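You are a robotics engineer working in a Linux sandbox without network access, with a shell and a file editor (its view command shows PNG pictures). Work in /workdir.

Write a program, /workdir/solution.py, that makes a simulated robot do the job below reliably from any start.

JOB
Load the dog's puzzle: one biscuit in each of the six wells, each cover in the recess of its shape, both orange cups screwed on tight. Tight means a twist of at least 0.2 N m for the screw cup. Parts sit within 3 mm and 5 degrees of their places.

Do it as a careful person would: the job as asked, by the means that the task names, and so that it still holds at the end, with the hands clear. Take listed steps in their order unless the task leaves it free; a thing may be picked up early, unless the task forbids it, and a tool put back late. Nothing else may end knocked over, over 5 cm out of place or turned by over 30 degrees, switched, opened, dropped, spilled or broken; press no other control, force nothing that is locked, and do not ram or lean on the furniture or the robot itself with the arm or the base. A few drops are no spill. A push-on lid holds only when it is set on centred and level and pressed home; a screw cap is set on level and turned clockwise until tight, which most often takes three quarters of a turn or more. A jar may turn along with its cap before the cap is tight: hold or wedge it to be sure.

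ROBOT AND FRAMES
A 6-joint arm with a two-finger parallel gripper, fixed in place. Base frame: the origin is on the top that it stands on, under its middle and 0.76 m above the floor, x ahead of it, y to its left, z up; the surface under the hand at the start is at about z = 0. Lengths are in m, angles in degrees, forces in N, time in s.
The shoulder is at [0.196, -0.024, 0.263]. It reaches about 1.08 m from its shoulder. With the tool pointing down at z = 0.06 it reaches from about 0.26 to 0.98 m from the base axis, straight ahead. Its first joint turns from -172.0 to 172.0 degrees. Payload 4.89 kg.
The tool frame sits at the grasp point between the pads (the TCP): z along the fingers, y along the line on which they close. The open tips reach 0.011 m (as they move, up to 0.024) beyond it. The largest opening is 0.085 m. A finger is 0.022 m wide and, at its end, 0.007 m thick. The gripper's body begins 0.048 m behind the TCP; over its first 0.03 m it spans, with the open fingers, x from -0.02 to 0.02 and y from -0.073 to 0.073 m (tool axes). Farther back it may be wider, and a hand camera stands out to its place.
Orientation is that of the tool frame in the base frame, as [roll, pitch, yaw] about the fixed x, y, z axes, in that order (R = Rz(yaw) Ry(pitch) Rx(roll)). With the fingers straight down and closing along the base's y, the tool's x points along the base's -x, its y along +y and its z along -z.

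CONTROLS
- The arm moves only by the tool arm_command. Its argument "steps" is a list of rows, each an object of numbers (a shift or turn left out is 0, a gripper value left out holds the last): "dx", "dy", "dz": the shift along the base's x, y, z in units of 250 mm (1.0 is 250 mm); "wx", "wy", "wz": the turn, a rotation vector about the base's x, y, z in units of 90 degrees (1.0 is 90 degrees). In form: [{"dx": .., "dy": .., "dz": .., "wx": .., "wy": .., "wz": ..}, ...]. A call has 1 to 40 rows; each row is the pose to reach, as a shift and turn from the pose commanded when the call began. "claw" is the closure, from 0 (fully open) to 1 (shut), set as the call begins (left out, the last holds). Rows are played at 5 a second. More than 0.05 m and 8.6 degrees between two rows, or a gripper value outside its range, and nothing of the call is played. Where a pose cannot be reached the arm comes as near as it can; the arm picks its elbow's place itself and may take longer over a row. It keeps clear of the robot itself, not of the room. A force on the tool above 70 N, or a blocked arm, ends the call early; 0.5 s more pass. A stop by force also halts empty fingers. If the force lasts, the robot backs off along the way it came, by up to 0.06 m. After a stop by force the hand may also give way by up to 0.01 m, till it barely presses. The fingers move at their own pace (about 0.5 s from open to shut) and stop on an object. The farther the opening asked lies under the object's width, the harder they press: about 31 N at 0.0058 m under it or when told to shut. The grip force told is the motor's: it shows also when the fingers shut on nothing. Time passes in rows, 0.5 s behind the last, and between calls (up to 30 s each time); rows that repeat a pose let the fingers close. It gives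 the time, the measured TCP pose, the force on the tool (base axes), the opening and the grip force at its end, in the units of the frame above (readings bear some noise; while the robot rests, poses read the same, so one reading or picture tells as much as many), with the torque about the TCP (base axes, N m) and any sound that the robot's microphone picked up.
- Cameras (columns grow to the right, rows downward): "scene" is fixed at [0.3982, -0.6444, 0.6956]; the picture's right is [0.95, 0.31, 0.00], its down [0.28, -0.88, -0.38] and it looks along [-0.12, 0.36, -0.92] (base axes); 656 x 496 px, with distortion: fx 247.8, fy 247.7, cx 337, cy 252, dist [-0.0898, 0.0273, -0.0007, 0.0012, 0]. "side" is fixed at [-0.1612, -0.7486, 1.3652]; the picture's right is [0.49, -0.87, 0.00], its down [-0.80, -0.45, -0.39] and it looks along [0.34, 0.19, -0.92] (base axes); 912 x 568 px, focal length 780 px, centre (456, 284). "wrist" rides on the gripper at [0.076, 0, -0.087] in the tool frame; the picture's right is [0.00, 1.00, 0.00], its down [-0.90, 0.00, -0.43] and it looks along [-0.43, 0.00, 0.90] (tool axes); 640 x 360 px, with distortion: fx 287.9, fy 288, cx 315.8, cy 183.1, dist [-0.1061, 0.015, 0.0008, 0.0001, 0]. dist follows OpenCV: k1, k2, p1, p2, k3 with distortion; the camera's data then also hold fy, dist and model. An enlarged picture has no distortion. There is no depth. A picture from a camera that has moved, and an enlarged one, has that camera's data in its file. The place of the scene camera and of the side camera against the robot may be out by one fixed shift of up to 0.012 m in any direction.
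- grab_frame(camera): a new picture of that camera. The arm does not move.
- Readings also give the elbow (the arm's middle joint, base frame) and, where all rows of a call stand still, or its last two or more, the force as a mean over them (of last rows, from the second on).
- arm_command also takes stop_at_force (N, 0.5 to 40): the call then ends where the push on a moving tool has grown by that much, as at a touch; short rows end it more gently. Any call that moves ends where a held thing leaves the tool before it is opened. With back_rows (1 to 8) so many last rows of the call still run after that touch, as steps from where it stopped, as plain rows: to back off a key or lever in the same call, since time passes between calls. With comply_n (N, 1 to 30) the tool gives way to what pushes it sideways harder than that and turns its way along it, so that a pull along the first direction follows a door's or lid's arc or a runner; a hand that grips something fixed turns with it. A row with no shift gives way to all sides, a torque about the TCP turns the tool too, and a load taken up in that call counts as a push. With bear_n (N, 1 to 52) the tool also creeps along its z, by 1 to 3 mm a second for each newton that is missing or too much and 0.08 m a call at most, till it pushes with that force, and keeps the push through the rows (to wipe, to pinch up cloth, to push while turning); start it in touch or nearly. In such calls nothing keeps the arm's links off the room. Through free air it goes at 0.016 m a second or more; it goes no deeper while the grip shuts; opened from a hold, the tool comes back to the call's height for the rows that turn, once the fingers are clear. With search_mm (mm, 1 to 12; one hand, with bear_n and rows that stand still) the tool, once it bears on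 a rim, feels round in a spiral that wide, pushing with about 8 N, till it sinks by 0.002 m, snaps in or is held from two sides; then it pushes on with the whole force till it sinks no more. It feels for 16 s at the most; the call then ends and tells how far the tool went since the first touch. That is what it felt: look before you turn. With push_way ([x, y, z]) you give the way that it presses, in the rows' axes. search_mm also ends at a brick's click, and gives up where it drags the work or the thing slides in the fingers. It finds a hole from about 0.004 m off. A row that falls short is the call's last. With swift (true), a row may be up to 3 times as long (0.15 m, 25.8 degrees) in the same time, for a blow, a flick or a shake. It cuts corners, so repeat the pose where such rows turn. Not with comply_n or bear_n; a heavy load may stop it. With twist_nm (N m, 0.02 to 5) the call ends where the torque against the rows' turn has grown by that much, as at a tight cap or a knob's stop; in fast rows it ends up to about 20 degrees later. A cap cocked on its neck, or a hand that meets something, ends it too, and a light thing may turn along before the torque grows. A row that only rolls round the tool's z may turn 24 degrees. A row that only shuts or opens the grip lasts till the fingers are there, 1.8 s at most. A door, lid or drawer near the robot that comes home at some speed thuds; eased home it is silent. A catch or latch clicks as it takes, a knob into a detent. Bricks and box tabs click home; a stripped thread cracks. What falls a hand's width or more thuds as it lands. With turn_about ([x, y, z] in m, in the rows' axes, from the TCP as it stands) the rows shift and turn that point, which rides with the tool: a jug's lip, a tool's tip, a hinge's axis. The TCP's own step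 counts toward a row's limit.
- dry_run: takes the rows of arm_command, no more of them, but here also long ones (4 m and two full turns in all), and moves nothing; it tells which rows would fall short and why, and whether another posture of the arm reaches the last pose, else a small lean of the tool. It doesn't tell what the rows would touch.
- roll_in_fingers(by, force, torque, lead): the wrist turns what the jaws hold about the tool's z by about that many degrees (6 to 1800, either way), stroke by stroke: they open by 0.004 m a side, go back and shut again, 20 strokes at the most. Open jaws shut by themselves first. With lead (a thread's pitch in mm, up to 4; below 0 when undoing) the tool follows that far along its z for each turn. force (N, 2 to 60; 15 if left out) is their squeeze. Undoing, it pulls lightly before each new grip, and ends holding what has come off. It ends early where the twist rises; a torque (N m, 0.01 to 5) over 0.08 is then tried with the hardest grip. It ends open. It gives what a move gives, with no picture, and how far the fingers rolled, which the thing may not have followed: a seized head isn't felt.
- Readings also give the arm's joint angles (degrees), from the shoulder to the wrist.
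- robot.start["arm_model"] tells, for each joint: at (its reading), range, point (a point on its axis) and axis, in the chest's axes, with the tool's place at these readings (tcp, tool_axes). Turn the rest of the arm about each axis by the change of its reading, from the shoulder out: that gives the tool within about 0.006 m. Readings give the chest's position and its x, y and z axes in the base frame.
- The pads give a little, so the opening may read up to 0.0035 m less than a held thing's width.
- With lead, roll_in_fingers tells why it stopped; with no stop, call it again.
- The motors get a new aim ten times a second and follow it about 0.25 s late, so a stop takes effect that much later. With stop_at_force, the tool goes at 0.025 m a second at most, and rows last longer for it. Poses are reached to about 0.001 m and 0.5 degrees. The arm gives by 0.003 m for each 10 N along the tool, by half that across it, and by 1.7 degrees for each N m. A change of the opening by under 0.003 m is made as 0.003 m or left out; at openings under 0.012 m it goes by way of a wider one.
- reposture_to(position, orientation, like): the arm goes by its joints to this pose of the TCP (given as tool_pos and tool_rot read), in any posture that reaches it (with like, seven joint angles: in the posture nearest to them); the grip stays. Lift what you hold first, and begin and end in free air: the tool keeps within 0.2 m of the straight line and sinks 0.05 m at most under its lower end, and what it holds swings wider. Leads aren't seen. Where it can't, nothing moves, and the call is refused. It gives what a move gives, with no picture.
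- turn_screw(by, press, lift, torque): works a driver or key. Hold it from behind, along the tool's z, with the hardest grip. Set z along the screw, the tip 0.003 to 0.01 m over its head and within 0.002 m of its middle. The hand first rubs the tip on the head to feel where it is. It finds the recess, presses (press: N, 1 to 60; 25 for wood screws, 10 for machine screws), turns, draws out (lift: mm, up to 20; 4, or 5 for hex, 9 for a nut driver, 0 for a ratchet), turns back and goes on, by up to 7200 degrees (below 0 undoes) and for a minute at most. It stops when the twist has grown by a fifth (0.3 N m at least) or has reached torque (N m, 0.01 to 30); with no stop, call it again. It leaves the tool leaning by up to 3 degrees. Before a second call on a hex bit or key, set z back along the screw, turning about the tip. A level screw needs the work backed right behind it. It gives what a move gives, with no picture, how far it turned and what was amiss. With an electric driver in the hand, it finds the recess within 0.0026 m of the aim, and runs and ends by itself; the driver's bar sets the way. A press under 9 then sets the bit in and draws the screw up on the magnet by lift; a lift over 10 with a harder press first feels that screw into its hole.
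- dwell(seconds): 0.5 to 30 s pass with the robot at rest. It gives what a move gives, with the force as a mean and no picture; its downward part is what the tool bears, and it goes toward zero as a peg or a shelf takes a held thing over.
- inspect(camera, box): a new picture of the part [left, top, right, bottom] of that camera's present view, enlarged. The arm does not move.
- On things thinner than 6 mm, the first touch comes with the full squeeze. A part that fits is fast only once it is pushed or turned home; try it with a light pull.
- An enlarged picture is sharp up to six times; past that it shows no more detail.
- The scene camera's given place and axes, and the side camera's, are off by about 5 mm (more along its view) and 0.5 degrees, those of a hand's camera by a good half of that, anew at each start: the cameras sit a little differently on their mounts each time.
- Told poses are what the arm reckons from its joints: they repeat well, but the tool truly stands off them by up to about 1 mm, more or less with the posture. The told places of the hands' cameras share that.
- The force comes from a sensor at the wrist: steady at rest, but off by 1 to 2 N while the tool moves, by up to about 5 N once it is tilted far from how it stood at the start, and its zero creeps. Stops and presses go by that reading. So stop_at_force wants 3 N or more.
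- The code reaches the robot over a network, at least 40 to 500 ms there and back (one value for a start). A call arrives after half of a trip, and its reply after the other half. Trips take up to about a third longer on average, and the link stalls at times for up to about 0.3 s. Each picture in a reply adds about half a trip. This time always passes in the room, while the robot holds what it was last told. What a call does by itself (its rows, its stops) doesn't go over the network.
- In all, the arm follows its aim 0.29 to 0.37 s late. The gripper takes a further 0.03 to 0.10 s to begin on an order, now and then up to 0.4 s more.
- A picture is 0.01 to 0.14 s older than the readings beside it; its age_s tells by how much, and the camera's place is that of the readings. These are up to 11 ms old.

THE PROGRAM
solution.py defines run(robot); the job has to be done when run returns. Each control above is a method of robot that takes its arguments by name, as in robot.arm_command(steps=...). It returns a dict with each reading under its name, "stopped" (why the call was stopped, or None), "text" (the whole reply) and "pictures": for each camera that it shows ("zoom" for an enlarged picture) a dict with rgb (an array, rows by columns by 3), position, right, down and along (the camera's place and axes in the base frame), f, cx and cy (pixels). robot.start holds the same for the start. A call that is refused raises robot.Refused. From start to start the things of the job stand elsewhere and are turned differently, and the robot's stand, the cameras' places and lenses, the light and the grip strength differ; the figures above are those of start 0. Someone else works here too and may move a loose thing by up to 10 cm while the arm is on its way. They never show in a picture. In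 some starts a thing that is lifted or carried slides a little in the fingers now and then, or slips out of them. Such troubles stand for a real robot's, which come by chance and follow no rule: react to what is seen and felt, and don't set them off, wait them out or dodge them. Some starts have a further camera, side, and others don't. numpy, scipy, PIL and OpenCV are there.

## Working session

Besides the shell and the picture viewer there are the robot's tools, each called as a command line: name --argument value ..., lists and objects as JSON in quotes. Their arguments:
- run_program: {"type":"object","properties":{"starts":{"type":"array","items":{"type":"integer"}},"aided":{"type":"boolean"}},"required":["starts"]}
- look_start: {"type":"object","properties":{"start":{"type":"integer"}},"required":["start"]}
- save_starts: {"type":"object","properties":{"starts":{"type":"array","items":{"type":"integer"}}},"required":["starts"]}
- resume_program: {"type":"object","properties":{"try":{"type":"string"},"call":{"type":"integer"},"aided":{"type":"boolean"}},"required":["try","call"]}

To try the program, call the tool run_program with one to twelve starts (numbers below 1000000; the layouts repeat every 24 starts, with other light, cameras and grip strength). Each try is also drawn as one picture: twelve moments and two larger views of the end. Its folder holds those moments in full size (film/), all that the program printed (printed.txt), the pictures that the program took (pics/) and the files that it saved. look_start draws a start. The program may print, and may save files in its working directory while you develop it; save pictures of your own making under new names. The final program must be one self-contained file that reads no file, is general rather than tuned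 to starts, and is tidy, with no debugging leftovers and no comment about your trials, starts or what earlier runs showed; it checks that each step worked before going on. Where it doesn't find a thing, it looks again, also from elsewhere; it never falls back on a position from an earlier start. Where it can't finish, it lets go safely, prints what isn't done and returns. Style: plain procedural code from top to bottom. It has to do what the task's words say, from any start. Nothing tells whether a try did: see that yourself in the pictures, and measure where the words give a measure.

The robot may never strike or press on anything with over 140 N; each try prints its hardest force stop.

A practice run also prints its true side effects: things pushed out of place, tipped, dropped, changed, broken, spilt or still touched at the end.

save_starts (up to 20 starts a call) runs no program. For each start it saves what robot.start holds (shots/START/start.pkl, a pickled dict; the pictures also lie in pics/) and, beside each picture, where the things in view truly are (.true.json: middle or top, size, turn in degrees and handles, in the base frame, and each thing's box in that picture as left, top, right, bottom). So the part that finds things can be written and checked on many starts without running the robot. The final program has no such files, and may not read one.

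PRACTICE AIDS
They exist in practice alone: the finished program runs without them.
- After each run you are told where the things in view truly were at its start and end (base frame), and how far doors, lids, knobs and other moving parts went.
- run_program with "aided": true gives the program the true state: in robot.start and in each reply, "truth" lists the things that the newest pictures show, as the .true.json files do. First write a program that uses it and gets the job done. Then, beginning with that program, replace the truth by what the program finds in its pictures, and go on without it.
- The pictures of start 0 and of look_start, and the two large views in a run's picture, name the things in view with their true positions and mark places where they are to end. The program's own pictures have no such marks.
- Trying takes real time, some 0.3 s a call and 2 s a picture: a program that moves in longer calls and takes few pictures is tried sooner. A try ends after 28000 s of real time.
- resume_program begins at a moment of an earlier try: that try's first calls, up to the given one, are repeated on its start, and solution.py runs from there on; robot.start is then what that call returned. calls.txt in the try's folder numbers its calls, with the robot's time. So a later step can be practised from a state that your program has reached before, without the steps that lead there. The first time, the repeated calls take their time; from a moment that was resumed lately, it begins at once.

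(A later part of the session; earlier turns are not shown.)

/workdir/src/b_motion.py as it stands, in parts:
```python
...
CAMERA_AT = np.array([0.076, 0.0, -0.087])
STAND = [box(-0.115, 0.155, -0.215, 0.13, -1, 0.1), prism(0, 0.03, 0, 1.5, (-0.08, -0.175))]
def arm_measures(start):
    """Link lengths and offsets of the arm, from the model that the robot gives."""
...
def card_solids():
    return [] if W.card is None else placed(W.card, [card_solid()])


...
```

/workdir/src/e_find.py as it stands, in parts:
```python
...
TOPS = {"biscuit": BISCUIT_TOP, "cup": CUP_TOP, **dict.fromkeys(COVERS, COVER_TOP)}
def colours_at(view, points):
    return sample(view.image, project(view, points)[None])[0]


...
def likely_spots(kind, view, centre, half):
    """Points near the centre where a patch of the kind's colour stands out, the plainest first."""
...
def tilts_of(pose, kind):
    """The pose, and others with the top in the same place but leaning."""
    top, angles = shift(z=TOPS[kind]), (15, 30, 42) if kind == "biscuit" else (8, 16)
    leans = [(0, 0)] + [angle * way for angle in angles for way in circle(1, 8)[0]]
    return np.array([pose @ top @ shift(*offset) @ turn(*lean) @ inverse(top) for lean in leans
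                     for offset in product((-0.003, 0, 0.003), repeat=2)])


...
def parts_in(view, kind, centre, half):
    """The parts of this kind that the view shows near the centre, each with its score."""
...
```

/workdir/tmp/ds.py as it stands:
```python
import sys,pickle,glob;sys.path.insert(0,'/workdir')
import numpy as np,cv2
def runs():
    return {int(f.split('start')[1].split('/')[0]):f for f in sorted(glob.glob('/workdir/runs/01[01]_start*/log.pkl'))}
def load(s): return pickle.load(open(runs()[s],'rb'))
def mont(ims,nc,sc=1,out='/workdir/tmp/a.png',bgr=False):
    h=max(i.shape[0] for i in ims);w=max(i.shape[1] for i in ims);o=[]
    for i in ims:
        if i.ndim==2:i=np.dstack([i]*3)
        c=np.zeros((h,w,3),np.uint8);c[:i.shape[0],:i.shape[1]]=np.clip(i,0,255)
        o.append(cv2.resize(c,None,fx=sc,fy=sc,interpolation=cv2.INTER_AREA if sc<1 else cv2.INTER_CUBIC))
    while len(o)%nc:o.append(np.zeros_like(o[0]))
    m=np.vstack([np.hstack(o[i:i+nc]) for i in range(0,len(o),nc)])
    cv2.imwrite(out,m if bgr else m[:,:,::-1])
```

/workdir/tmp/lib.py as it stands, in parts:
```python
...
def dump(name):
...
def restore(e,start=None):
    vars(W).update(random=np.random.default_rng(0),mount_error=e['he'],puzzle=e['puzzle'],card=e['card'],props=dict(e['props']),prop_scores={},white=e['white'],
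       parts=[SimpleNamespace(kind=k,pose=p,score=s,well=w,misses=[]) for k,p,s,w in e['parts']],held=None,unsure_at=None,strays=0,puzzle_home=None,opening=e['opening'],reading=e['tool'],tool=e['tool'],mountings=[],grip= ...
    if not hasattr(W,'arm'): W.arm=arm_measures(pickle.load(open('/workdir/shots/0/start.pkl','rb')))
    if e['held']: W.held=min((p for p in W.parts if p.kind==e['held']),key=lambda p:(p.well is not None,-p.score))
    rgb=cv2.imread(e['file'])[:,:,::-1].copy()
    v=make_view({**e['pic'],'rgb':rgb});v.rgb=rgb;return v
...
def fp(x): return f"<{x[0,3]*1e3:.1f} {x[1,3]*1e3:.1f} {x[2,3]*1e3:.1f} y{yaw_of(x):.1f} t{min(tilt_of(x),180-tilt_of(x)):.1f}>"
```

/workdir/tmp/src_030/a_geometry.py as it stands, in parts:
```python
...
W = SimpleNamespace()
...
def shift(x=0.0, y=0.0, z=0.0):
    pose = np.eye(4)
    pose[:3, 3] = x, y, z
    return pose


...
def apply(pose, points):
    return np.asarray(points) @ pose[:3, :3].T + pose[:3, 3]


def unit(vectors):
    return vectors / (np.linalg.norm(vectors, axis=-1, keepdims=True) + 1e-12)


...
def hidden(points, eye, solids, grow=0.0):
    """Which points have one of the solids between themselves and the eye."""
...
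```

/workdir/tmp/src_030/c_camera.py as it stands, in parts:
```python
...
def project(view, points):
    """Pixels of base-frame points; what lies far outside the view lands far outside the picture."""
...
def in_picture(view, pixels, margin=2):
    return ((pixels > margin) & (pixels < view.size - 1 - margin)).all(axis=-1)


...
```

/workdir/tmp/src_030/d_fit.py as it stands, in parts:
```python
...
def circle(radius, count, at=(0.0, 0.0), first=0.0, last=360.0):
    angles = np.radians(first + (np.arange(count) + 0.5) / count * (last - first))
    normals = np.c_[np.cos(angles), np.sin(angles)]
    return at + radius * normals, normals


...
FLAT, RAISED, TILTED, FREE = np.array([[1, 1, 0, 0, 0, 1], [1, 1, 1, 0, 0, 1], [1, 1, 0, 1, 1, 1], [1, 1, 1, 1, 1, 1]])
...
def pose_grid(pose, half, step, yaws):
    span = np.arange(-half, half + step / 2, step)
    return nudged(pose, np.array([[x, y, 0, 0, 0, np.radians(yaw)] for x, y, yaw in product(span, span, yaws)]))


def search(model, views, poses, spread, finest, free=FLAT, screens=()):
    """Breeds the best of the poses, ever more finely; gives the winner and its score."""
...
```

View /workdir/runs/034_start171/film.png

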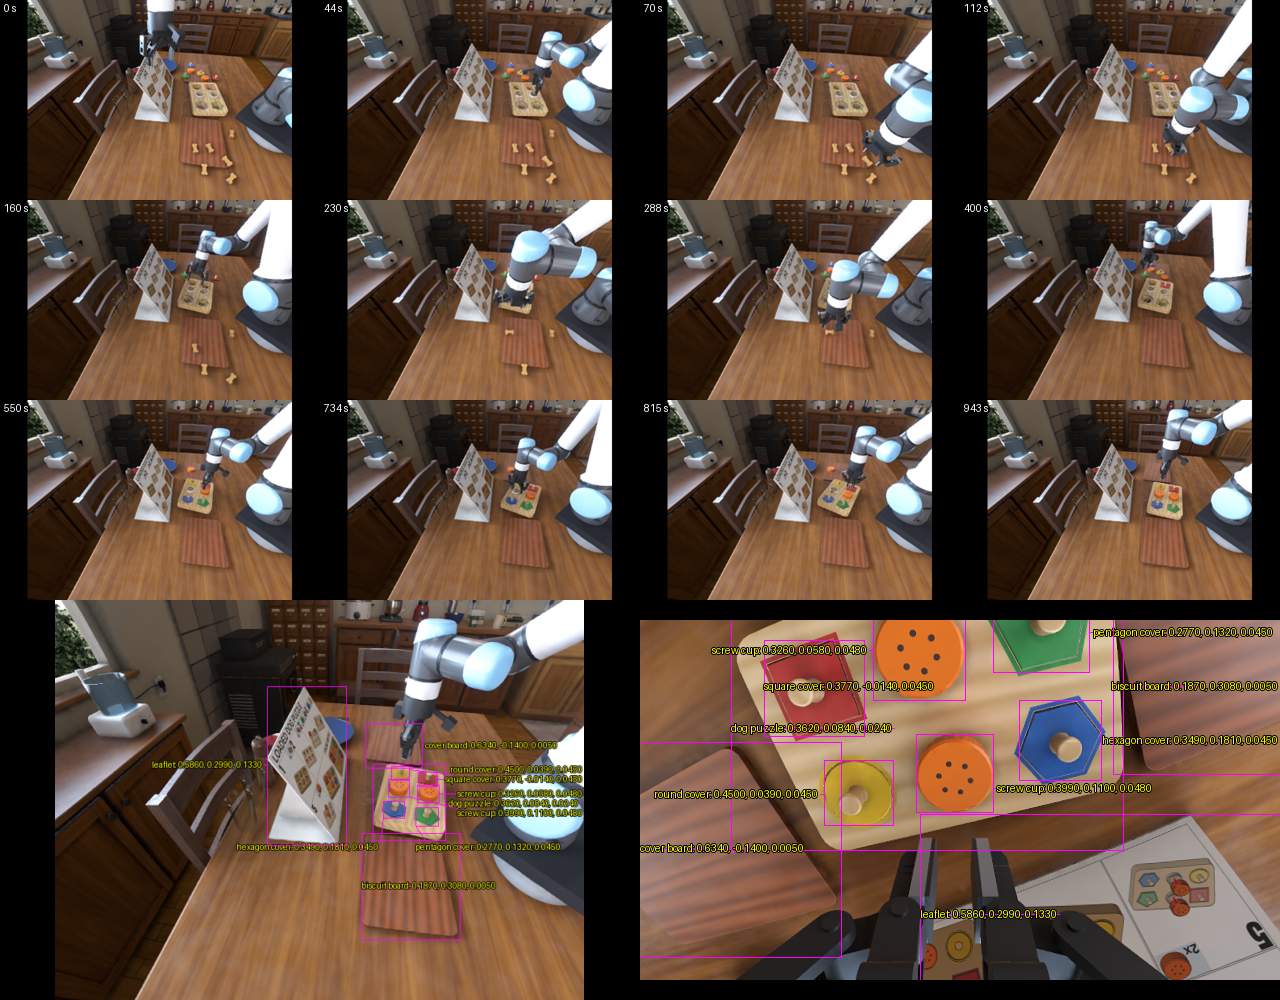

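```bash
cd /workdir; cat > tmp/q1.py <<'E'
from lib import *
import re
W.arm=arm_measures(pickle.load(open('/workdir/shots/0/start.pkl','rb')))
print(W.arm)
rows=[]
for d in sorted(glob.glob('/workdir/runs/0[12]*'))+sorted(glob.glob('/workdir/runs/034*')):
    try: L=open(d+'/log.txt').read().split('\n')
    except: continue
    s=int(d.split('start')[1])
    try: st=pickle.load(open(f'/workdir/shots/{s%24}/start.pkl','rb'))
    except: continue
    ax=arm_measures(st).axis
    for i,l in enumerate(L):
        if 'roll_in_fingers' in l and 'tool_pos' in l and 'feel_to' in L[i-1]:
            m=re.search(r'at <(\S+) (\S+) (\S+) y(\S+)',L[i-1]); a=np.array([float(x) for x in m.groups()])
            b=np.array(eval(re.search(r'tool_pos: (\[.*?\])',l).group(1)))*1e3
            r=np.hypot(*(a[:2]-ax[:2]*1e3)); rad=(a[:2]-ax[:2]*1e3)/r
            be=[x for x in L[i+1:i+8] if 'bear' in x]
            rows.append((r,os.path.basename(d),s%24,a[3],(b[:2]-a[:2])@rad,np.linalg.norm(b[:2]-a[:2]),re.search(r'rolled: (\S+)',l).group(1),be[0].strip()[:95] if be else ''))
for r in sorted(rows)[:50]: print('%.0f %s L%d yaw %.0f radial %.1f drift %.1f rolled %s %s'%r)
print(len(rows), [ (round(r[0]),round(r[5],1)) for r in sorted(rows)[50:] if r[5]>2])
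E
cd tmp; python q1.py
```

```text
namespace(axis=array([ 0.06, -0.  ,  0.26]), shoulder_side=np.float64(0.13797454000000003), wrist_side=np.float64(0.13399694999999998), tool=np.float64(0.24201161999999998), upper=np.float64(0.4250085341928675), fore=np.float64(0.3920086449385332), wrist=np.float64(0.10004957249467934))
283 014_start51 L3 yaw 52 radial 2.4 drift 2.4 rolled 0.0 bear [0.3436, 0.0398, 0.086] 51.1 [-0.12, 0.12, 0.0] [-1.88, 1.18, 8.59] stopped in row 3: the 
284 014_start51 L3 yaw 7 radial -0.7 drift 0.7 rolled 0.0 bear [0.34, 0.0403, 0.0599] -176.2 [-0.12, -0.15, 0.0] [-2.72, 0.72, 6.19] stopped in row 3: th
284 014_start51 L3 yaw 172 radial -16.0 drift 19.0 rolled 306.0 bear [0.3242, 0.0471, 0.0564] 64.6 [-0.07, 0.34, 0.03] None stopped in row 2: the force on the 
305 034_start171 L3 yaw 118 radial -7.0 drift 7.0 rolled 0.0 
315 034_start171 L3 yaw 121 radial -8.1 drift 8.2 rolled 1.0 bear [0.3584, 0.0654, 0.0568] 119.5 [-0.08, 0.18, 0.23] [-9.15, -2.69, 10.9] stopped in row 2: 
318 034_start171 L3 yaw 127 radial -6.6 drift 6.6 rolled 0.0 bear [0.363, 0.0702, 0.0564] 125.9 [0.05, 0.01, -0.02] [-3.9, -0.04, 6.68]
322 034_start171 L3 yaw 128 radial -0.6 drift 0.6 rolled 0.0 bear [0.3727, 0.069, 0.0565] 126.8 [-0.07, -0.04, -0.08] [-2.95, -0.86, 4.93]
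322 034_start171 L3 yaw 122 radial -4.8 drift 4.8 rolled 0.0 bear [0.3693, 0.066, 0.0563] 121.6 [-0.29, 0.27, 0.03] [-5.83, -0.9, 7.95] stopped in row 3: th
329 034_start171 L3 yaw 124 radial -5.7 drift 5.9 rolled 0.0 bear [0.3745, 0.0668, 0.0559] 123.0 [0.06, 0.04, 0.03] [-6.2, -1.12, 8.93] stopped in row 3: th
337 034_start171 L3 yaw -161 radial -7.6 drift 7.7 rolled 484.0 bear [0.3816, 0.0684, 0.0556] 91.1 [0.05, -0.33, 0.05] [-5.86, -0.88, 8.59] stopped in row 3: t
349 015_start75 L3 yaw 123 radial -3.0 drift 3.0 rolled 507.0 bear [0.3883, 0.1074, 0.0595] -144.1 [-0.07, 0.15, 0.02] [-3.34, -0.15, 10.04]
355 025_start147 L3 yaw -174 radial -0.7 drift 1.3 rolled 463.0 bear [0.3967, 0.1091, 0.0602] 85.3 [-0.01, 0.01, 0.02] [-1.87, 0.13, 8.62]
356 025_start147 L3 yaw -88 radial -1.0 drift 1.4 rolled 553.0 bear [0.4026, 0.0902, 0.0605] 104.9 [0.0, 0.01, -0.05] [-4.9, 1.85, 8.88]
356 020_start123 L3 yaw 171 radial -0.6 drift 1.3 rolled 511.0 bear [0.3974, 0.1104, 0.0627] -176.1 [0.02, 0.01, 0.04] [-5.19, -0.76, 9.34]
357 020_start123 L3 yaw -164 radial -1.8 drift 2.0 rolled 472.0 bear [0.4022, 0.0911, 0.0612] 88.8 [-0.04, 0.03, -0.02] [-5.39, -0.15, 8.34]
357 016_start99 L3 yaw -164 radial -2.3 drift 2.5 rolled 472.0 bear [0.4029, 0.0894, 0.0612] 94.5 [-0.04, 0.12, -0.03] [-5.05, -0.39, 9.24]
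357 016_start99 L3 yaw 172 radial -1.2 drift 1.2 rolled 511.0 bear [0.3988, 0.1096, 0.0622] -164.9 [-0.01, 0.08, -0.03] [-2.12, 0.17, 10.03]
359 034_start171 L3 yaw -175 radial -1.2 drift 1.5 rolled 521.0 bear [0.3997, 0.1099, 0.061] -163.6 [0.07, 0.13, -0.01] [-2.01, -0.34, 10.45]
379 015_start75 L3 yaw -161 radial -0.4 drift 0.6 rolled 475.0 bear [0.4176, 0.1216, 0.0622] 96.3 [0.0, 0.09, 0.0] [-2.25, -0.12, 10.28]
482 029_start154 L10 yaw 106 radial -0.5 drift 0.7 rolled 504.0 bear [0.4702, -0.253, 0.061] 119.1 [0.07, 0.1, 0.01] [-1.55, 1.91, 9.48]
483 017_start82 L10 yaw -15 radial -1.2 drift 1.6 rolled 483.0 bear [0.4685, -0.2537, 0.0612] 63.2 [0.04, 0.04, 0.0] [-4.93, 2.47, 9.23]
483 019_start113 L17 yaw 162 radial -0.7 drift 1.0 rolled 477.0 bear [0.5218, -0.1386, 0.0621] 61.5 [-0.06, 0.12, -0.01] [-2.52, 2.36, 9.78]
484 029_start161 L17 yaw -123 radial -1.7 drift 1.8 rolled 519.0 bear [0.5215, -0.1395, 0.0614] 128.7 [0.05, 0.02, -0.01] [-2.74, 1.41, 9.85]
509 019_start108 L12 yaw 166 radial -0.5 drift 0.9 rolled 445.0 bear [0.4675, -0.3034, 0.0612] 125.3 [0.03, 0.03, 0.02] [-1.7, 2.42, 9.86]
510 019_start108 L12 yaw -149 radial -0.1 drift 0.1 rolled 15.0 bear [0.4687, -0.3036, 0.0675] -163.6 [0.02, 0.03, -0.05] [-2.08, 2.29, 9.85]
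510 029_start156 L12 yaw 180 radial -0.3 drift 0.6 rolled 505.0 bear [0.4694, -0.3036, 0.0612] 70.4 [0.17, 0.15, -0.01] [-1.17, 1.67, 9.73]
512 015_start60 L12 yaw -150 radial -1.3 drift 1.9 rolled 510.0 bear [0.4697, -0.3043, 0.0626] 105.5 [0.13, 0.03, 0.04] [-2.22, 1.48, 9.75]
513 025_start149 L5 yaw -175 radial -0.6 drift 0.6 rolled 519.0 bear [0.2746, -0.4652, 0.0623] 76.8 [0.04, 0.09, -0.1] [-0.15, 2.22, 9.75]
513 029_start160 L16 yaw -142 radial 0.1 drift 0.1 rolled 519.0 bear [0.4657, -0.3137, 0.0611] 109.3 [0.06, -0.08, 0.01] [-2.8, 2.09, 9.73]
513 015_start53 L5 yaw -145 radial -1.8 drift 1.9 rolled 576.0 bear [0.2735, -0.4644, 0.062] 53.7 [0.06, -0.05, 0.02] [-0.94, 3.02, 9.77]
513 017_start88 L16 yaw 52 radial -0.7 drift 0.9 rolled 511.0 bear [0.4654, -0.3138, 0.0617] 128.6 [0.19, 0.06, -0.01] [-1.35, 1.54, 9.18]
514 016_start77 L5 yaw -175 radial -1.0 drift 1.7 rolled 497.0 bear [0.2748, -0.4656, 0.0618] 84.1 [0.15, 0.29, -0.01] [0.88, 1.83, 9.27]
515 034_start173 L5 yaw 125 radial -0.2 drift 0.3 rolled 483.0 bear [0.2758, -0.4667, 0.0629] 18.9 [0.13, 0.14, 0.01] [-0.09, 2.84, 9.55]
516 020_start125 L5 yaw -175 radial -1.3 drift 1.3 rolled 517.0 bear [0.2747, -0.4671, 0.0618] 75.5 [0.03, 0.04, 0.01] [-0.37, 2.6, 9.23]
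520 019_start131 L11 yaw 121 radial -0.0 drift 1.3 rolled 272.0 bear [0.5446, 0.1873, 0.0607] -163.9 [0.1, 0.03, 0.0] [-2.78, -0.98, 9.66]
521 029_start155 L11 yaw 45 radial -0.1 drift 0.3 rolled 494.0 bear [0.5466, 0.1867, 0.0622] 115.9 [-0.22, 0.13, 0.05] [-2.6, 0.81, 9.46]
521 018_start107 L11 yaw 45 radial -1.9 drift 1.9 rolled 519.0 bear [0.5447, 0.1867, 0.0629] -59.5 [-0.1, 0.16, 0.05] [-2.93, 0.4, 9.79]
522 019_start131 L11 yaw 15 radial -1.4 drift 2.0 rolled 190.0 bear [0.5455, 0.1873, 0.0657] -172.9 [0.1, 0.09, -0.02] [-2.46, -0.86, 9.62]
522 018_start102 L6 yaw -60 radial -1.2 drift 1.6 rolled 515.0 bear [0.5461, 0.1874, 0.0623] -161.6 [-0.06, 0.15, 0.01] [-2.28, -0.45, 9.5]
522 034_start174 L6 yaw -75 radial -0.4 drift 0.8 rolled 527.0 bear [0.547, 0.187, 0.0622] 177.0 [-0.02, -0.05, 0.01] [-3.83, -0.07, 9.48]
522 025_start150 L6 yaw -150 radial 0.3 drift 0.6 rolled 484.0 bear [0.5476, 0.1873, 0.0616] 103.4 [-0.01, 0.16, 0.0] [-2.7, -0.57, 10.2]
523 020_start126 L6 yaw -76 radial -1.1 drift 1.7 rolled 506.0 bear [0.5468, 0.1876, 0.0624] 177.1 [0.15, -0.03, 0.04] [-3.95, -1.44, 9.89]
524 015_start54 L6 yaw 45 radial -3.0 drift 3.1 rolled 496.0 bear [0.5467, 0.1863, 0.0635] 121.2 [0.03, 0.02, -0.03] [-2.64, -0.35, 9.06]
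525 019_start117 L21 yaw 76 radial -0.5 drift 1.3 rolled 271.0 bear [0.5158, -0.2597, 0.0609] 156.1 [0.06, 0.0, -0.01] [-2.35, 1.56, 9.48]
526 019_start117 L21 yaw 76 radial -0.4 drift 1.3 rolled 115.0 bear [0.5167, -0.2605, 0.0641] 140.8 [-0.07, 0.07, -0.02] [-2.25, 2.07, 9.79]
527 029_start158 L14 yaw -30 radial -1.8 drift 1.9 rolled 464.0 bear [0.5197, -0.2538, 0.0623] 49.0 [0.12, 0.15, -0.05] [-1.39, 1.72, 9.56]
527 017_start86 L14 yaw -30 radial -1.7 drift 1.7 rolled 463.0 bear [0.5196, -0.2545, 0.0624] 51.8 [-0.02, 0.02, -0.04] [-1.88, 1.85, 9.19]
527 029_start165 L21 yaw 121 radial 0.4 drift 0.6 rolled 519.0 bear [0.5182, -0.261, 0.0612] 134.6 [-0.05, 0.08, 0.04] [-2.1, 2.16, 9.5]
528 019_start117 L21 yaw 151 radial -0.7 drift 1.3 rolled 28.0 bear [0.5173, -0.2609, 0.067] 122.9 [0.04, 0.01, -0.02] [-2.32, 1.8, 9.57]
534 017_start82 L10 yaw 46 radial -1.2 drift 1.4 rolled 501.0 bear [0.468, -0.3428, 0.0616] 119.9 [0.08, 0.0, -0.01] [-1.93, 2.35, 9.36]
167 [(545, np.float64(2.0)), (546, np.float64(2.5)), (551, np.float64(2.9)), (551, np.float64(2.6)), (558, np.float64(2.1)), (585, np.float64(2.3)), (587, np.float64(4.2)), (593, np.float64(2.5)), (602, np.float64(4.3)), (603, np.float64(2.4)), (604, np.float64(2.3))]
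```

```bash
cd /workdir; grep -n -E 'slide_puzzle' runs/0{15,18,19,20,25,29,34}*/log.txt | cut -c1-200; python - <<'E'
import pickle,numpy as np
for s in range(24):
    st=pickle.load(open(f'/workdir/shots/{s}/start.pkl','rb'))
    print(s, st['chest position'], np.round(st['arm_model']['point'][0],3), end=' | ')
st=pickle.load(open(f'/workdir/shots/3/start.pkl','rb')); print(); print(st['arm_model'])
E
```

```text
runs/015_start75/log.txt:108: [136s #83] slide_puzzle <438.2 123.5 0.3 y136.4 t0.0>
runs/015_start75/log.txt:116: [149s #91] slide_puzzle <438.3 124.0 -0.1 y136.3 t0.0>
runs/015_start75/log.txt:126: [164s #102] slide_puzzle <420.4 140.4 0.1 y132.1 t0.0>
runs/015_start75/log.txt:134: [178s #110] slide_puzzle <420.2 140.7 0.1 y132.2 t0.0>
runs/015_start75/log.txt:145: [194s #121] slide_puzzle <430.1 127.9 -0.0 y130.1 t0.0>
runs/015_start75/log.txt:156: [208s #132] slide_puzzle <421.5 124.9 -0.1 y126.4 t0.0>
runs/015_start75/log.txt:184:  FAILED slide_puzzle the well could not be looked into
runs/015_start75/log.txt:185: [231s #150] slide_puzzle <421.1 128.9 0.0 y127.6 t0.0>
runs/015_start75/log.txt:213:  FAILED slide_puzzle the well could not be looked into
runs/015_start75/log.txt:250: [294s #193] slide_puzzle <421.2 129.4 1.7 y127.3 t0.0>
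runs/015_start75/log.txt:283: [344s #224] slide_puzzle <426.4 112.6 0.1 y125.2 t0.4>
runs/015_start75/log.txt:291: [359s #232] slide_puzzle <425.9 112.2 0.4 y125.1 t0.4>
runs/015_start75/log.txt:319:  FAILED slide_puzzle the well could not be looked into
runs/015_start75/log.txt:320: [380s #250] slide_puzzle <426.3 128.5 0.0 y130.8 t0.0>
runs/015_start75/log.txt:348:  FAILED slide_puzzle the well could not be looked into
runs/015_start75/log.txt:349: [402s #268] slide_puzzle <426.5 128.4 0.0 y130.8 t0.0>
runs/015_start75/log.txt:377:  FAILED slide_puzzle the well could not be looked into
runs/015_start75/log.txt:378: [424s #286] slide_puzzle <426.2 128.8 0.0 y130.8 t0.0>
runs/015_start75/log.txt:406:  FAILED slide_puzzle the well could not be looked into
runs/015_start75/log.txt:407: [447s #304] slide_puzzle <426.4 128.7 0.0 y130.8 t0.0>
runs/015_start75/log.txt:435:  FAILED slide_puzzle the well could not be looked into
runs/015_start75/log.txt:470: [511s #347] slide_puzzle <426.0 129.0 2.6 y130.9 t0.0>
runs/015_start75/log.txt:545: [608s #406] slide_puzzle <421.5 143.7 3.4 y133.3 t0.1>
runs/015_start75/log.txt:567:  FAILED slide_puzzle the well could not be looked into
runs/015_start75/log.txt:568: [628s #422] slide_puzzle <421.5 143.5 4.0 y133.4 t0.0>
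runs/015_start75/log.txt:811: [975s #613] slide_puzzle <368.2 73.5 0.3 y141.4 t0.0>
runs/020_start123/log.txt:102: [164s #79] slide_puzzle <438.5 123.1 -0.5 y136.2 t0.0>
runs/020_start123/log.txt:465: [682s #338] slide_puzzle <368.5 73.1 -0.5 y141.2 t0.0>
runs/025_start147/log.txt:129: [146s #90] slide_puzzle <438.3 122.7 -0.3 y136.3 t0.0>
runs/025_start147/log.txt:503: [582s #353] slide_puzzle <368.3 72.7 -0.3 y141.3 t0.0>
runs/034_start171/log.txt:110: [133s #78] slide_puzzle <428.8 94.6 0.0 y121.1 t0.0>
runs/034_start171/log.txt:602: [721s #411] slide_puzzle <418.0 86.7 0.0 y112.7 t0.0>
runs/034_start171/log.txt:649: [815s #460] slide_puzzle <368.8 74.6 0.0 y141.1 t0.0>
0 [-0.0001, -0.0001, 0.2631] [0.06 0.   0.  ] | 1 [-0.0001, -0.0001, 0.2631] [0.06 0.   0.  ] | 2 [0.0, 0.0001, 0.2631] [0.06 0.   0.  ] | 3 [-0.0, -0.0001, 0.263] [0.06 0.   0.  ] | 4 [-0.0001, -0.0, 0.263] [0.06 0.   0.  ] | 5 [0.0001, 0.0, 0.2632] [0.06 0.   0.  ] | 6 [0.0001, 0.0002, 0.2631] [0.06 0.   0.  ] | 7 [-0.0001, 0.0002, 0.2629] [0.06 0.   0.  ] | 8 [-0.0001, -0.0001, 0.2632] [0.06 0.   0.  ] | 9 [0.0001, 0.0001, 0.2629] [0.06 0.   0.  ] | 10 [0.0001, -0.0001, 0.2629] [0.06 0.   0.  ] | 11 [0.0002, -0.0001, 0.2631] [0.06 0.   0.  ] | 12 [-0.0, 0.0, 0.263] [0.06 0.   0.  ] | 13 [0.0, -0.0, 0.263] [0.06 0.   0.  ] | 14 [0.0, 0.0, 0.263] [0.06 0.   0.  ] | 15 [0.0001, -0.0, 0.263] [0.06 0.   0.  ] | 16 [-0.0, -0.0, 0.263] [0.06 0.   0.  ] | 17 [0.0001, 0.0001, 0.2633] [0.06 0.   0.  ] | 18 [-0.0001, 0.0, 0.263] [0.06 0.   0.  ] | 19 [0.0001, 0.0001, 0.2631] [0.06 0.   0.  ] | 20 [-0.0001, -0.0001, 0.2629] [0.06 0.   0.  ] | 21 [0.0, 0.0002, 0.2629] [0.06 0.   0.  ] | 22 [-0.0, 0.0, 0.263] [0.06 0.   0.  ] | 23 [-0.0001, -0.0001, 0.2629] [0.06 0.   0.  ] | 
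{'at': [-23.01, -2.45, 0.0, 106.86, 104.35, 89.79, -23.01], 'range': [[-170.0, 170.0], [-95.0, 112.0], [0.0, 0.0], [2.0, 164.0], [-66.0, 273.0], [-170.0, 170.0], [-175.0, 175.0]], 'point': [[0.06, 0.0, 0.0], [0.1139, 0.127, 0.0], [0.1139, 0.127, 0.0], [0.046, 0.0135, 0.4246], [0.3955, -0.1349, 0.3271], [0.4451, -0.018, 0.3271], [0.5372, -0.0567, 0.227]], 'axis': [[0.0, 0.0, 1.0], [0.3909, 0.9204, 0.0], [0.0, 0.0, 0.0], [0.3909, 0.9204, 0.0], [-0.3909, -0.9204, 0.0], [-0.9204, 0.3909, 0.0011], [0.0004, 0.0038, -1.0]], 'slides': [False, False, False, False, False, False, False], 'tcp': [0.5373, -0.0562, 0.0849], 'tool_axes': [[-1.0, 0.0001, -0.0004], [0.0001, 1.0, 0.0038], [0.0004, 0.0038, -1.0]]}
```

```bash
cd /workdir/tmp; cat > q2.py <<'E'
from lib import *
D=dump('034_start170')
ims=[]
for e in D:
    if e['n'] in (22,23,24,25,26,27,28,29,30,31,32,33,34,35,36,37,38) and 'survey' in e['stack'] or e['n'] in (362,380,398,414):
        print(e['n'],e['stack'],e['file'])
        v=restore(e); ims.append(v.rgb)
        print([ (t['name'],t['centre'],t.get('tilt')) for t in e['truth'] if 'cup' in t['name']])
mont(ims[:6],2,1)
E
python q2.py
```

```text
24 ['survey'] /workdir/runs/034_start170/pics/032_wrist.png
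[('screw cup', [0.375, -0.298, 0.022], 0), ('screw cup', [0.216, -0.474, 0.018], 13)]
28 ['survey'] /workdir/runs/034_start170/pics/037_wrist.png
[('screw cup', [0.375, -0.298, 0.022], 0), ('screw cup', [0.216, -0.474, 0.018], 13)]
31 ['load_biscuit', 'take', 'survey'] /workdir/runs/034_start170/pics/041_wrist.png
[('screw cup', [0.375, -0.298, 0.022], 0), ('screw cup', [0.216, -0.474, 0.018], 13)]
362 ['screw_cup', 'take', 'survey'] /workdir/runs/034_start170/pics/410_wrist.png
[('screw cup', [0.579, -0.304, 0.048], 0), ('screw cup', [0.216, -0.474, 0.018], 13)]
380 ['screw_cup', 'take', 'survey'] /workdir/runs/034_start170/pics/429_wrist.png
[('screw cup', [0.579, -0.304, 0.048], 0), ('screw cup', [0.216, -0.474, 0.018], 13)]
398 ['screw_cup', 'take', 'survey'] /workdir/runs/034_start170/pics/449_wrist.png
[('screw cup', [0.579, -0.304, 0.048], 0), ('screw cup', [0.216, -0.474, 0.018], 13)]
414 ['screw_cup', 'take', 'survey'] /workdir/runs/034_start170/pics/466_wrist.png
[('screw cup', [0.579, -0.304, 0.048], 0), ('screw cup', [0.216, -0.474, 0.018], 13)]
```

View /workdir/tmp/a.png

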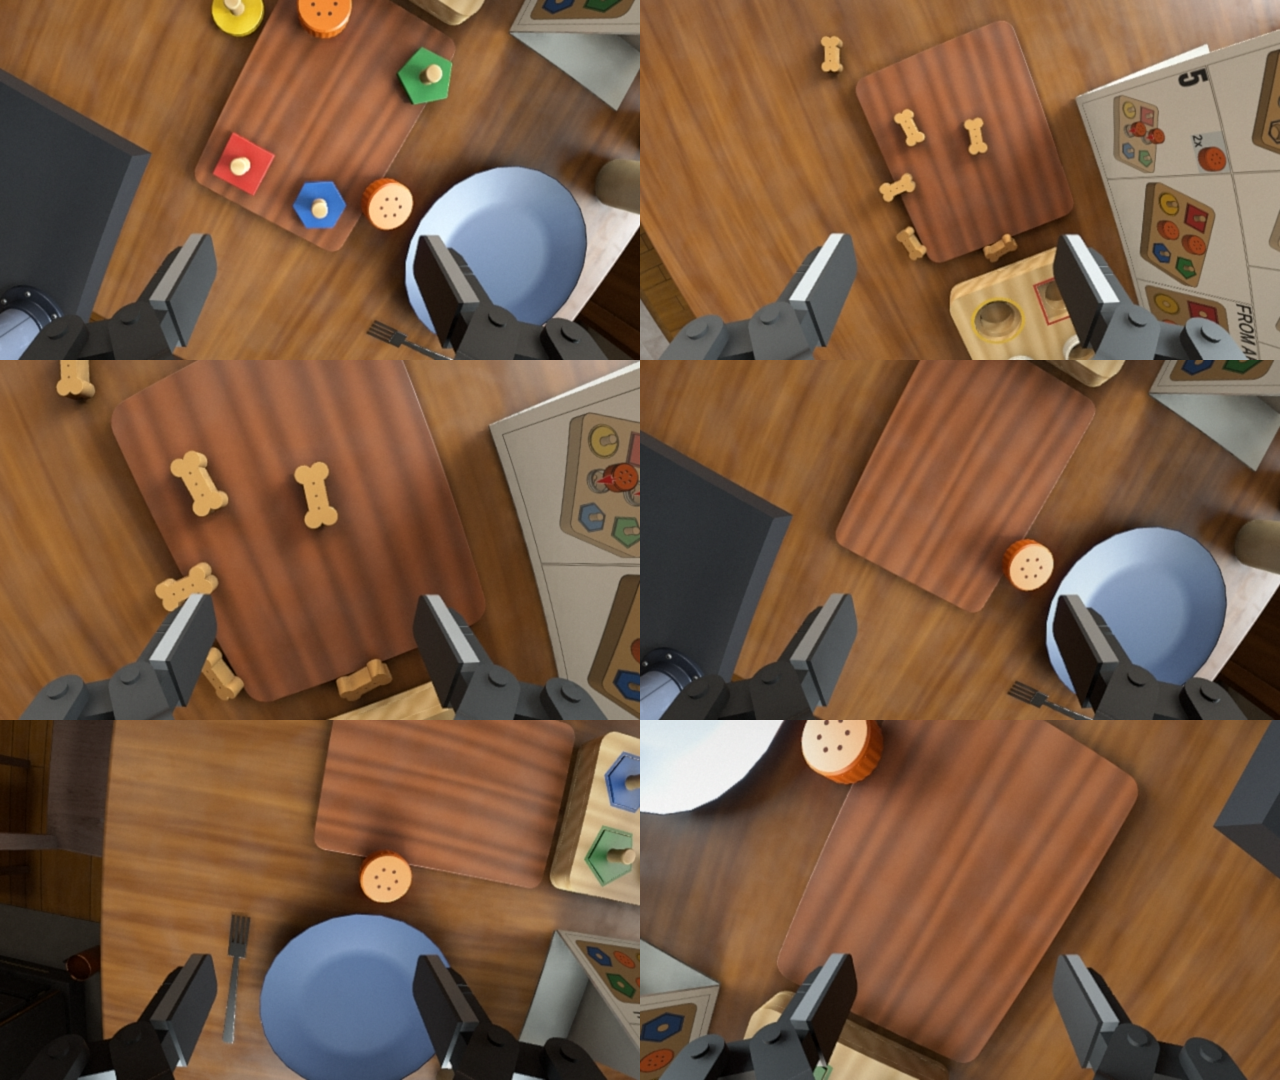

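```bash
cd /workdir/tmp; cat > q3.py <<'E'
from lib import *
D=dump('034_start170')
T=np.array([0.216,-0.474,0.018])
for e in D:
    if 'survey' in e['stack'] and (e['n'] in (24,) or e['n']>360):
        v=restore(e)
        px=project(v,T[None])[0]
        if not in_picture(v,px[None],10)[0]: continue
        sp=likely_spots('cup',v,T,0.2)
        d=np.linalg.norm(sp[:,:2]-T[:2],axis=1)
        print(e['n'],px.round(),'spots',(d[:8]*1e3).round())
        screens=STAND+card_solids()
        pose=shift(T[0],T[1],0.005)
        pose,s0=search('cup',[v],pose_grid(pose,0.009,0.003,range(0,180,12)),0.003,0.0015,screens=screens)
        pose,s=search('cup',[v],tilts_of(pose,'cup'),0.0025,0.0008,TILTED,screens)
        spots=circle(0.021,12)[0]
        c=np.median(colours_at(v,apply(pose,np.c_[spots,np.full(12,TOPS['cup'])])),axis=0)
        r,g,b=c-W.white
        print('   ',round(s0,2),round(s,2),fp(pose),'rgb',np.exp(c)-12,'hue',np.degrees(np.arctan2(g-b,r-g)).round(),'sat',np.hypot(g-b,r-g).round(2))
E
python q3.py; cat bm.py | head -50
```

```text
24 [386. 205.] spots [ 29. 255. 105. 156. 198. 199.  98. 229.]
    0.41 0.44 <216.9 -477.3 5.0 y149.7 t2.2> rgb [254.69 213.91 161.51] hue 56.0 sat 0.15
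362 [387. 206.] spots [255.  27. 227.  98. 192. 178.]
    0.4 0.42 <216.5 -477.8 5.2 y150.2 t4.0> rgb [238.64 200.   151.7 ] hue 54.0 sat 0.15
369 [534. 302.] spots [248. 118. 148. 238.]
    0.0 0.0 <216.0 -474.0 5.0 y96.0 t0.0> rgb [253.72 176.68  94.6 ] hue 59.0 sat 0.5
372 [411. 346.] spots [232.]
    0.0 0.0 <218.1 -487.9 5.9 y35.2 t16.0> rgb [240.73 234.19 222.49] hue -122.0 sat 0.11
380 [383. 156.] spots [ 16.  88. 225. 109.]
    0.38 0.46 <214.9 -470.1 5.9 y149.5 t16.5> rgb [239.38 180.79 117.59] hue 55.0 sat 0.32
390 [440. 115.] spots [ 22. 254. 105. 211. 198. 122. 198.]
    0.3 0.45 <216.3 -470.4 5.2 y26.1 t16.7> rgb [254.17 186.75 101.54] hue 63.0 sat 0.47
398 [201.  18.] spots [ 29. 198. 148. 186. 138.]
    0.55 0.62 <220.2 -474.3 5.9 y31.4 t6.8> rgb [235.63 202.64 163.13] hue 46.0 sat 0.09
414 [280. 229.] spots [ 14. 242. 201. 107. 208. 202.  84.]
    0.53 0.55 <220.4 -475.3 5.0 y144.0 t5.3> rgb [236.77 177.8  114.94] hue 54.0 sat 0.32
424 [496. 111.] spots [ 27. 107. 251. 215.]
    0.44 0.63 <217.1 -469.9 5.9 y28.4 t11.7> rgb [254.78 185.19 100.63] hue 62.0 sat 0.47
from lib import *
import lib
variant=sys.argv[1]
def make_edges(rim,dot,bottom):
    rows=biscuit_edges(rim,dot)
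    if not bottom: return rows
    low=rows[:44].copy(); low[:,2]=0.0003; low[:,6]=NEAR_SIDE
    return np.vstack([rows,low[::bottom]])
def make_match(k,width):
    def match(edges, poses, view, reach):
        points = edges[:, :3] @ poses[:, :3, :3].transpose(0, 2, 1) + poses[:, None, :3, 3]
        normals = edges[:, 3:6] @ poses[:, :3, :3].transpose(0, 2, 1)
        reach = np.maximum(reach, 1.5 * pixel_size(view, poses[:, None, :3, 3]))
        inner = project(view, points - normals * np.minimum(reach, edges[:, 7])[..., None])
        outer = project(view, points + normals * reach[..., None])
        seen = in_picture(view, inner) & in_picture(view, outer) & facing_right(edges, points, normals, view)
        inside = sample(view.image, inner)
        shown = np.tanh(strength(edges, inside - sample(view.image, outer)) / 0.25)
        plain = ~edges[:, 8:].any(axis=1)
        if plain.any():
            unlike = inside[:, plain] - np.median(inside[:, plain], axis=1, keepdims=True)
            unlike -= k * unlike.mean(axis=-1, keepdims=True)
            shown[:, plain] *= 1.3 * np.exp(-(unlike ** 2).sum(axis=-1) / width) - 0.3
        return (shown * seen).sum(axis=1), seen.sum(axis=1)
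    return match
if variant!='src':
    b,k,w=map(float,variant.split(','))
    lib.EDGES['biscuit']=make_edges(ANY_CHANGE,-LIGHTER,int(b)); lib.match=make_match(k,w)
cases=pickle.load(open('bm.pkl','rb'))
cases=[c for i,c in enumerate(cases) if c[3]['tilt']>3 or i%4==0]
out=[];t0=time.time()
for name,a,b,t in cases:
    v=restore(a); c=np.array(t['centre'])
    W.parts=[p for p in W.parts if p.well or p.kind!='biscuit']
    found=parts_in(v,'biscuit',c,0.16)
    T=np.array([x['centre'] for x in (a['truth'] or [])+b['truth'] if x['name']=='bone biscuit'])
    cen=lambda p:apply(p.pose,[0,0,.006])
    false=[p.score for p in found if np.linalg.norm((T-cen(p))[:,:2],axis=1).min()>0.02 and not any(np.linalg.norm((q.pose-p.pose)[:2,3])<.034 for q in W.parts)]
    near=[p for p in found if np.linalg.norm((cen(p)-c)[:2])<0.015]
    if not near: out.append((name,b['n'],t['tilt'],0,0,99,99,99,false)); continue
    p=max(near,key=lambda p:p.score); e0=np.linalg.norm((cen(p)-c)[:2])
    v=restore(b); W.parts=[q for q in W.parts if np.linalg.norm((cen(q)-c)[:2])>0.015]
    ok=measure_part(p,[v])
    out.append((name,b['n'],t['tilt'],p.score,ok,e0*1e3,np.linalg.norm((cen(p)-c)[:2])*1e3,tilt_of(p.pose)-t['tilt']%180,false))
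pickle.dump(out,open(f'bm_{variant}.pkl','wb'))
for lab,sel in (('flat',[o for o in out if o[2]<=3]),('tilt',[o for o in out if o[2]>3])):
    A=np.array([o[3:8] for o in sel],float)
    print(variant,lab,len(sel),'score',np.percentile(A[:,0],[0,10,50]),'fail',(A[:,1]==0).sum(),'e0',np.percentile(A[:,2],[50,90,100]),'e',np.percentile(A[A[:,1]>0,3],[50,90,100]),'dtilt',np.percentile(abs(A[A[:,1]>0,4]),[50,90,100]))
F=sorted(f for o in out for f in o[8]); print(' false',len(F),np.array(F[-8:]),'time',round(time.time()-t0))
```

```bash
cd /workdir/tmp; cat > cb0.py <<'E'
from lib import *
NAMES={'screw cup':'cup','square cover':'square','pentagon cover':'pentagon','round cover':'round','hexagon cover':'hexagon'}
cases=[]
for d in sorted(glob.glob('/workdir/runs/01[89]*')+glob.glob('/workdir/runs/02[059]*')+glob.glob('/workdir/runs/034*')):
    try: D=dump(os.path.basename(d))
    except Exception as x: print(d,x); continue
    for i,e in enumerate(D):
        if e['stack'][-1:]==['survey'] and e.get('truth') and 'file' in e and e['white'] is not None:
            cases.append((os.path.basename(d),e,D[i+1] if i+1<len(D) else None))
pickle.dump(cases,open('cb.pkl','wb')); print(len(cases))
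E
python cb0.py
cat > cb.py <<'E'
from lib import *
import lib
NAMES={'screw cup':'cup','square cover':'square','pentagon cover':'pentagon','round cover':'round','hexagon cover':'hexagon'}
tag=sys.argv[1]; part=int(sys.argv[2]); 
cases=pickle.load(open('cb.pkl','rb'))[part::2]
out=[];t0=time.time()
for name,e,nx in cases:
    T=[(NAMES[t['name']],np.array(t['centre']),t.get('tilt')) for t in e['truth'] if t['name'] in NAMES]
    T=[t for t in T if t[1][2]<0.035]
    if not T: continue
    v=restore(e)
    eye=v.camera[:3,3]; ray=apply(W.tool,CAMERA_AT+unit(np.array([-0.26,0,.97])))-apply(W.tool,CAMERA_AT); span=-eye[2]/ray[2]; c=eye+ray*span
    vis=[t for t in T if in_picture(v,project(v,t[1][None]),35)[0] and not hidden(t[1][None],eye,v.hand+STAND+card_solids(),0.02)[0] and abs(t[1]-c)[:2].max()<0.8*span-0.02]
    if not vis: continue
    for kind in NAMES.values():
        f=parts_in(v,kind,c,0.8*span)
        cen=lambda p:apply(p.pose,[0,0,.012])
        for k,x,tilt in vis:
            if k==kind:
                near=[p for p in f if np.linalg.norm((cen(p)-x)[:2])<0.015]
                out.append(('hit',name,e['n'],kind,tilt,max([p.score for p in near],default=0),round(span,2)))
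        for p in f:
            if not any(k==kind and np.linalg.norm((cen(p)-x)[:2])<0.034 for k,x,_ in T): out.append(('false',name,e['n'],kind,fp(p.pose),p.score,round(span,2)))
pickle.dump(out,open(f'cb_{tag}_{part}.pkl','wb')); print('time',time.time()-t0)
E
cat > cbr.py <<'E'
import pickle,sys,numpy as np
for tag in sys.argv[1:]:
    o=sum([pickle.load(open(f'cb_{tag}_{p}.pkl','rb')) for p in (0,1)],[])
    for kind in ('cup','square','pentagon','round','hexagon'):
        h=[x for x in o if x[0]=='hit' and x[3]==kind]; s=np.array([x[5] for x in h])
        print(tag,kind,len(h),'missed',(s==0).sum(),np.percentile(s[s>0],[0,5,50]).round(2),'false',[round(x[5],2) for x in o if x[0]=='false' and x[3]==kind])
    if tag==sys.argv[-1]:
        print([x[1:5]+x[6:] for x in o if x[0]=='hit' and x[5]==0]); print([x[1:5] for x in o if x[0]=='false'][:20])
E
(OMP_NUM_THREADS=1 python cb.py old 0 & OMP_NUM_THREADS=1 python cb.py old 1; wait); python cbr.py old
```

```text
1054
time 164.56034684181213
time 168.52239418029785
old cup 310 missed 10 [0.54 0.76 0.82] false [np.float64(0.83), np.float64(0.85)]
old square 115 missed 0 [0.66 0.71 0.75] false [np.float64(0.67), np.float64(0.57), np.float64(0.61), np.float64(0.7), np.float64(0.56), np.float64(0.7), np.float64(0.7), np.float64(0.64), np.float64(0.69), np.float64(0.56), np.float64(0.7), np.float64(0.53), np.float64(0.6), np.float64(0.63), np.float64(0.61), np.float64(0.73), np.float64(0.63)]
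old pentagon 96 missed 0 [0.61 0.68 0.78] false [np.float64(0.58), np.float64(0.52), np.float64(0.67), np.float64(0.55), np.float64(0.64), np.float64(0.58), np.float64(0.64), np.float64(0.67), np.float64(0.58), np.float64(0.53), np.float64(0.51), np.float64(0.6), np.float64(0.62), np.float64(0.59), np.float64(0.66), np.float64(0.71), np.float64(0.57), np.float64(0.68), np.float64(0.56), np.float64(0.69), np.float64(0.54), np.float64(0.66), np.float64(0.57)]
old round 153 missed 0 [0.6  0.74 0.78] false [np.float64(0.61), np.float64(0.54), np.float64(0.57), np.float64(0.67), np.float64(0.6), np.float64(0.63), np.float64(0.59), np.float64(0.59), np.float64(0.67)]
old hexagon 103 missed 0 [0.69 0.76 0.8 ] false [np.float64(0.68), np.float64(0.65), np.float64(0.72), np.float64(0.64), np.float64(0.69), np.float64(0.59), np.float64(0.66), np.float64(0.6), np.float64(0.71), np.float64(0.51), np.float64(0.54), np.float64(0.6), np.float64(0.6), np.float64(0.73), np.float64(0.72)]
[('018_start104', 358, 'cup', 0, np.float64(0.21)), ('025_start149', 263, 'cup', 0, np.float64(0.36)), ('034_start166', 261, 'cup', 11, np.float64(0.21)), ('034_start170', 380, 'cup', 13, np.float64(0.36)), ('034_start176', 310, 'cup', 0, np.float64(0.21)), ('019_start118', 215, 'cup', 11, np.float64(0.21)), ('020_start121', 241, 'cup', 0, np.float64(0.2)), ('034_start170', 296, 'cup', 13, np.float64(0.21)), ('034_start170', 390, 'cup', 13, np.float64(0.36)), ('034_start170', 424, 'cup', 13, np.float64(0.25))]
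[('018_start104', 424, 'pentagon', '<612.2 -302.2 36.1 y69.3 t7.6>'), ('018_start105', 373, 'pentagon', '<609.0 -308.9 36.1 y0.7 t7.8>'), ('018_start105', 373, 'hexagon', '<610.9 -393.0 36.1 y3.4 t5.2>'), ('019_start113', 369, 'hexagon', '<648.5 -154.1 36.1 y41.4 t6.2>'), ('020_start123', 305, 'square', '<467.9 23.5 36.0 y137.6 t5.9>'), ('020_start124', 368, 'round', '<600.6 -303.3 36.1 y83.1 t8.6>'), ('020_start125', 296, 'square', '<318.7 -593.9 36.1 y152.9 t4.7>'), ('025_start146', 297, 'pentagon', '<489.8 -385.4 36.1 y38.3 t6.9>'), ('025_start147', 244, 'square', '<474.0 28.9 36.1 y45.2 t5.4>'), ('025_start150', 276, 'pentagon', '<613.5 251.4 36.1 y117.1 t7.8>'), ('025_start150', 283, 'square', '<489.0 128.4 36.1 y44.3 t6.3>'), ('025_start150', 283, 'pentagon', '<611.8 251.1 36.3 y44.7 t19.5>'), ('029_start157', 12, 'round', '<765.1 -278.8 0.3 y15.6 t17.7>'), ('029_start158', 289, 'pentagon', '<613.7 -259.4 36.1 y73.8 t3.6>'), ('029_start159', 225, 'square', '<670.9 147.7 36.1 y124.4 t5.8>'), ('029_start159', 356, 'square', '<667.2 149.2 36.1 y35.2 t5.8>'), ('029_start160', 344, 'round', '<556.8 -328.5 36.1 y64.7 t6.7>'), ('029_start162', 413, 'cup', '<580.2 151.4 36.2 y165.5 t5.1>'), ('029_start162', 413, 'square', '<517.8 89.1 36.1 y44.4 t9.5>'), ('029_start162', 413, 'pentagon', '<646.0 208.3 36.0 y45.7 t5.9>')]
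```

```bash
cd /workdir/tmp; python - <<'E'
s=open('cb.py').read()
s=s.replace("    T=[t for t in T if t[1][2]<0.035]\n","    A=T; T=[t for t in T if t[1][2]<0.035]\n").replace("for k,x,_ in T): out","for k,x,_ in A): out")
open('cb.py','w').write(s)
E
cat > q4.py <<'E'
from lib import *
o=sum([pickle.load(open(f'cb_old_{p}.pkl','rb')) for p in (0,1)],[])
cases={(n,e['n']):e for n,e,_ in pickle.load(open('cb.pkl','rb'))}
ims=[]
for x in o:
    if x[0]=='hit' and x[5]==0:
        e=cases[x[1],x[2]]; v=restore(e)
        for t in e['truth']:
            if t['name']=='screw cup' and t['centre'][2]<0.035 and (t['tilt']==x[4]):
                T=np.array(t['centre']); px=project(v,T[None])[0]
                if not in_picture(v,px[None],30)[0]: continue
                sp=likely_spots('cup',v,T,0.2); d=np.linalg.norm(sp[:,:2]-T[:2],axis=1)
                screens=STAND+card_solids()
                pose=shift(T[0],T[1],T[2]-0.012)
                pose,s0=search('cup',[v],pose_grid(pose,0.009,0.003,range(0,180,12)),0.003,0.0015,screens=screens)
                pose,s=search('cup',[v],tilts_of(pose,'cup'),0.0025,0.0008,TILTED,screens)
                c=np.median(colours_at(v,apply(pose,np.c_[circle(0.021,12)[0],np.full(12,TOPS['cup'])])),axis=0)
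                r,g,b=c-W.white
                print(x[1:3],(d[:7]*1e3).round(),round(s0,2),round(s,2),fp(pose),t['tilt'],'rgb',(np.exp(c)-12).round(),'hue',np.degrees(np.arctan2(g-b,r-g)).round(),'sat',np.hypot(g-b,r-g).round(2))
                im=cv2.copyMakeBorder(v.rgb,80,80,80,80,0); u,w=px.astype(int); ims.append(im[w:w+160,u:u+160])
mont(ims,6,1.3)
E
python q4.py
```

```text
('018_start104', 358) [122.  34.  76. 227. 198.] 0.63 0.63 <734.9 -342.5 10.0 y153.1 t0.0> 0 rgb [247. 170. 152.] hue 23.0 sat 0.3
('018_start104', 358) [ 20.  70. 211. 144. 136.] 0.8 0.79 <825.4 -296.6 10.2 y148.9 t2.7> 0 rgb [247. 142.  81.] hue 49.0 sat 0.68
('025_start149', 263) [104.  20.  54. 166.] 0.8 0.8 <314.8 -744.6 10.2 y37.3 t2.2> 0 rgb [220. 139.  82.] hue 49.0 sat 0.66
('025_start149', 263) [ 18. 136. 108. 111. 145. 198. 281.] 0.78 0.78 <403.1 -825.3 10.2 y0.2 t2.3> 0 rgb [218. 134.  62.] hue 57.0 sat 0.85
('034_start166', 261) [  6. 106. 110. 149. 151.] 0.67 0.78 <910.0 227.4 5.2 y29.0 t8.4> 11 rgb [229. 118.  31.] hue 60.0 sat 1.18
('034_start170', 380) [ 16.  88. 225. 109.] 0.39 0.46 <215.1 -469.7 6.2 y28.4 t16.3> 13 rgb [239. 181. 118.] hue 55.0 sat 0.32
('034_start176', 310) [122.  35.  57.  74. 226. 199.] 0.69 0.69 <733.4 -343.1 10.2 y154.2 t0.6> 0 rgb [240. 198. 180.] hue 19.0 sat 0.17
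('034_start176', 310) [ 20.  70. 211. 140. 152. 146. 127.] 0.77 0.77 <824.5 -298.4 10.2 y30.4 t1.8> 0 rgb [238. 157.  93.] hue 49.0 sat 0.58
('019_start118', 215) [  7. 105. 112. 149. 152.] 0.66 0.79 <908.9 230.1 5.9 y26.9 t10.5> 11 rgb [244. 124.  38.] hue 60.0 sat 1.15
('020_start121', 241) [  2. 174. 198.  84.  96.] 0.8 0.8 <730.9 -450.3 10.0 y49.1 t0.0> 0 rgb [202. 111.  36.] hue 59.0 sat 1.09
('034_start170', 296) [ 20. 111.  94. 199. 207.] 0.66 0.69 <218.2 -473.6 6.2 y145.8 t5.5> 13 rgb [248. 183. 145.] hue 21.0 sat 0.22
('034_start170', 390) [ 22. 254. 105. 211. 198. 122. 198.] 0.36 0.49 <215.5 -467.4 6.9 y150.1 t19.6> 13 rgb [255. 189. 104.] hue 64.0 sat 0.46
('034_start170', 424) [ 27. 107. 251. 215.] 0.45 0.67 <217.9 -470.5 6.9 y87.8 t13.0> 13 rgb [255. 185. 100.] hue 62.0 sat 0.47
```

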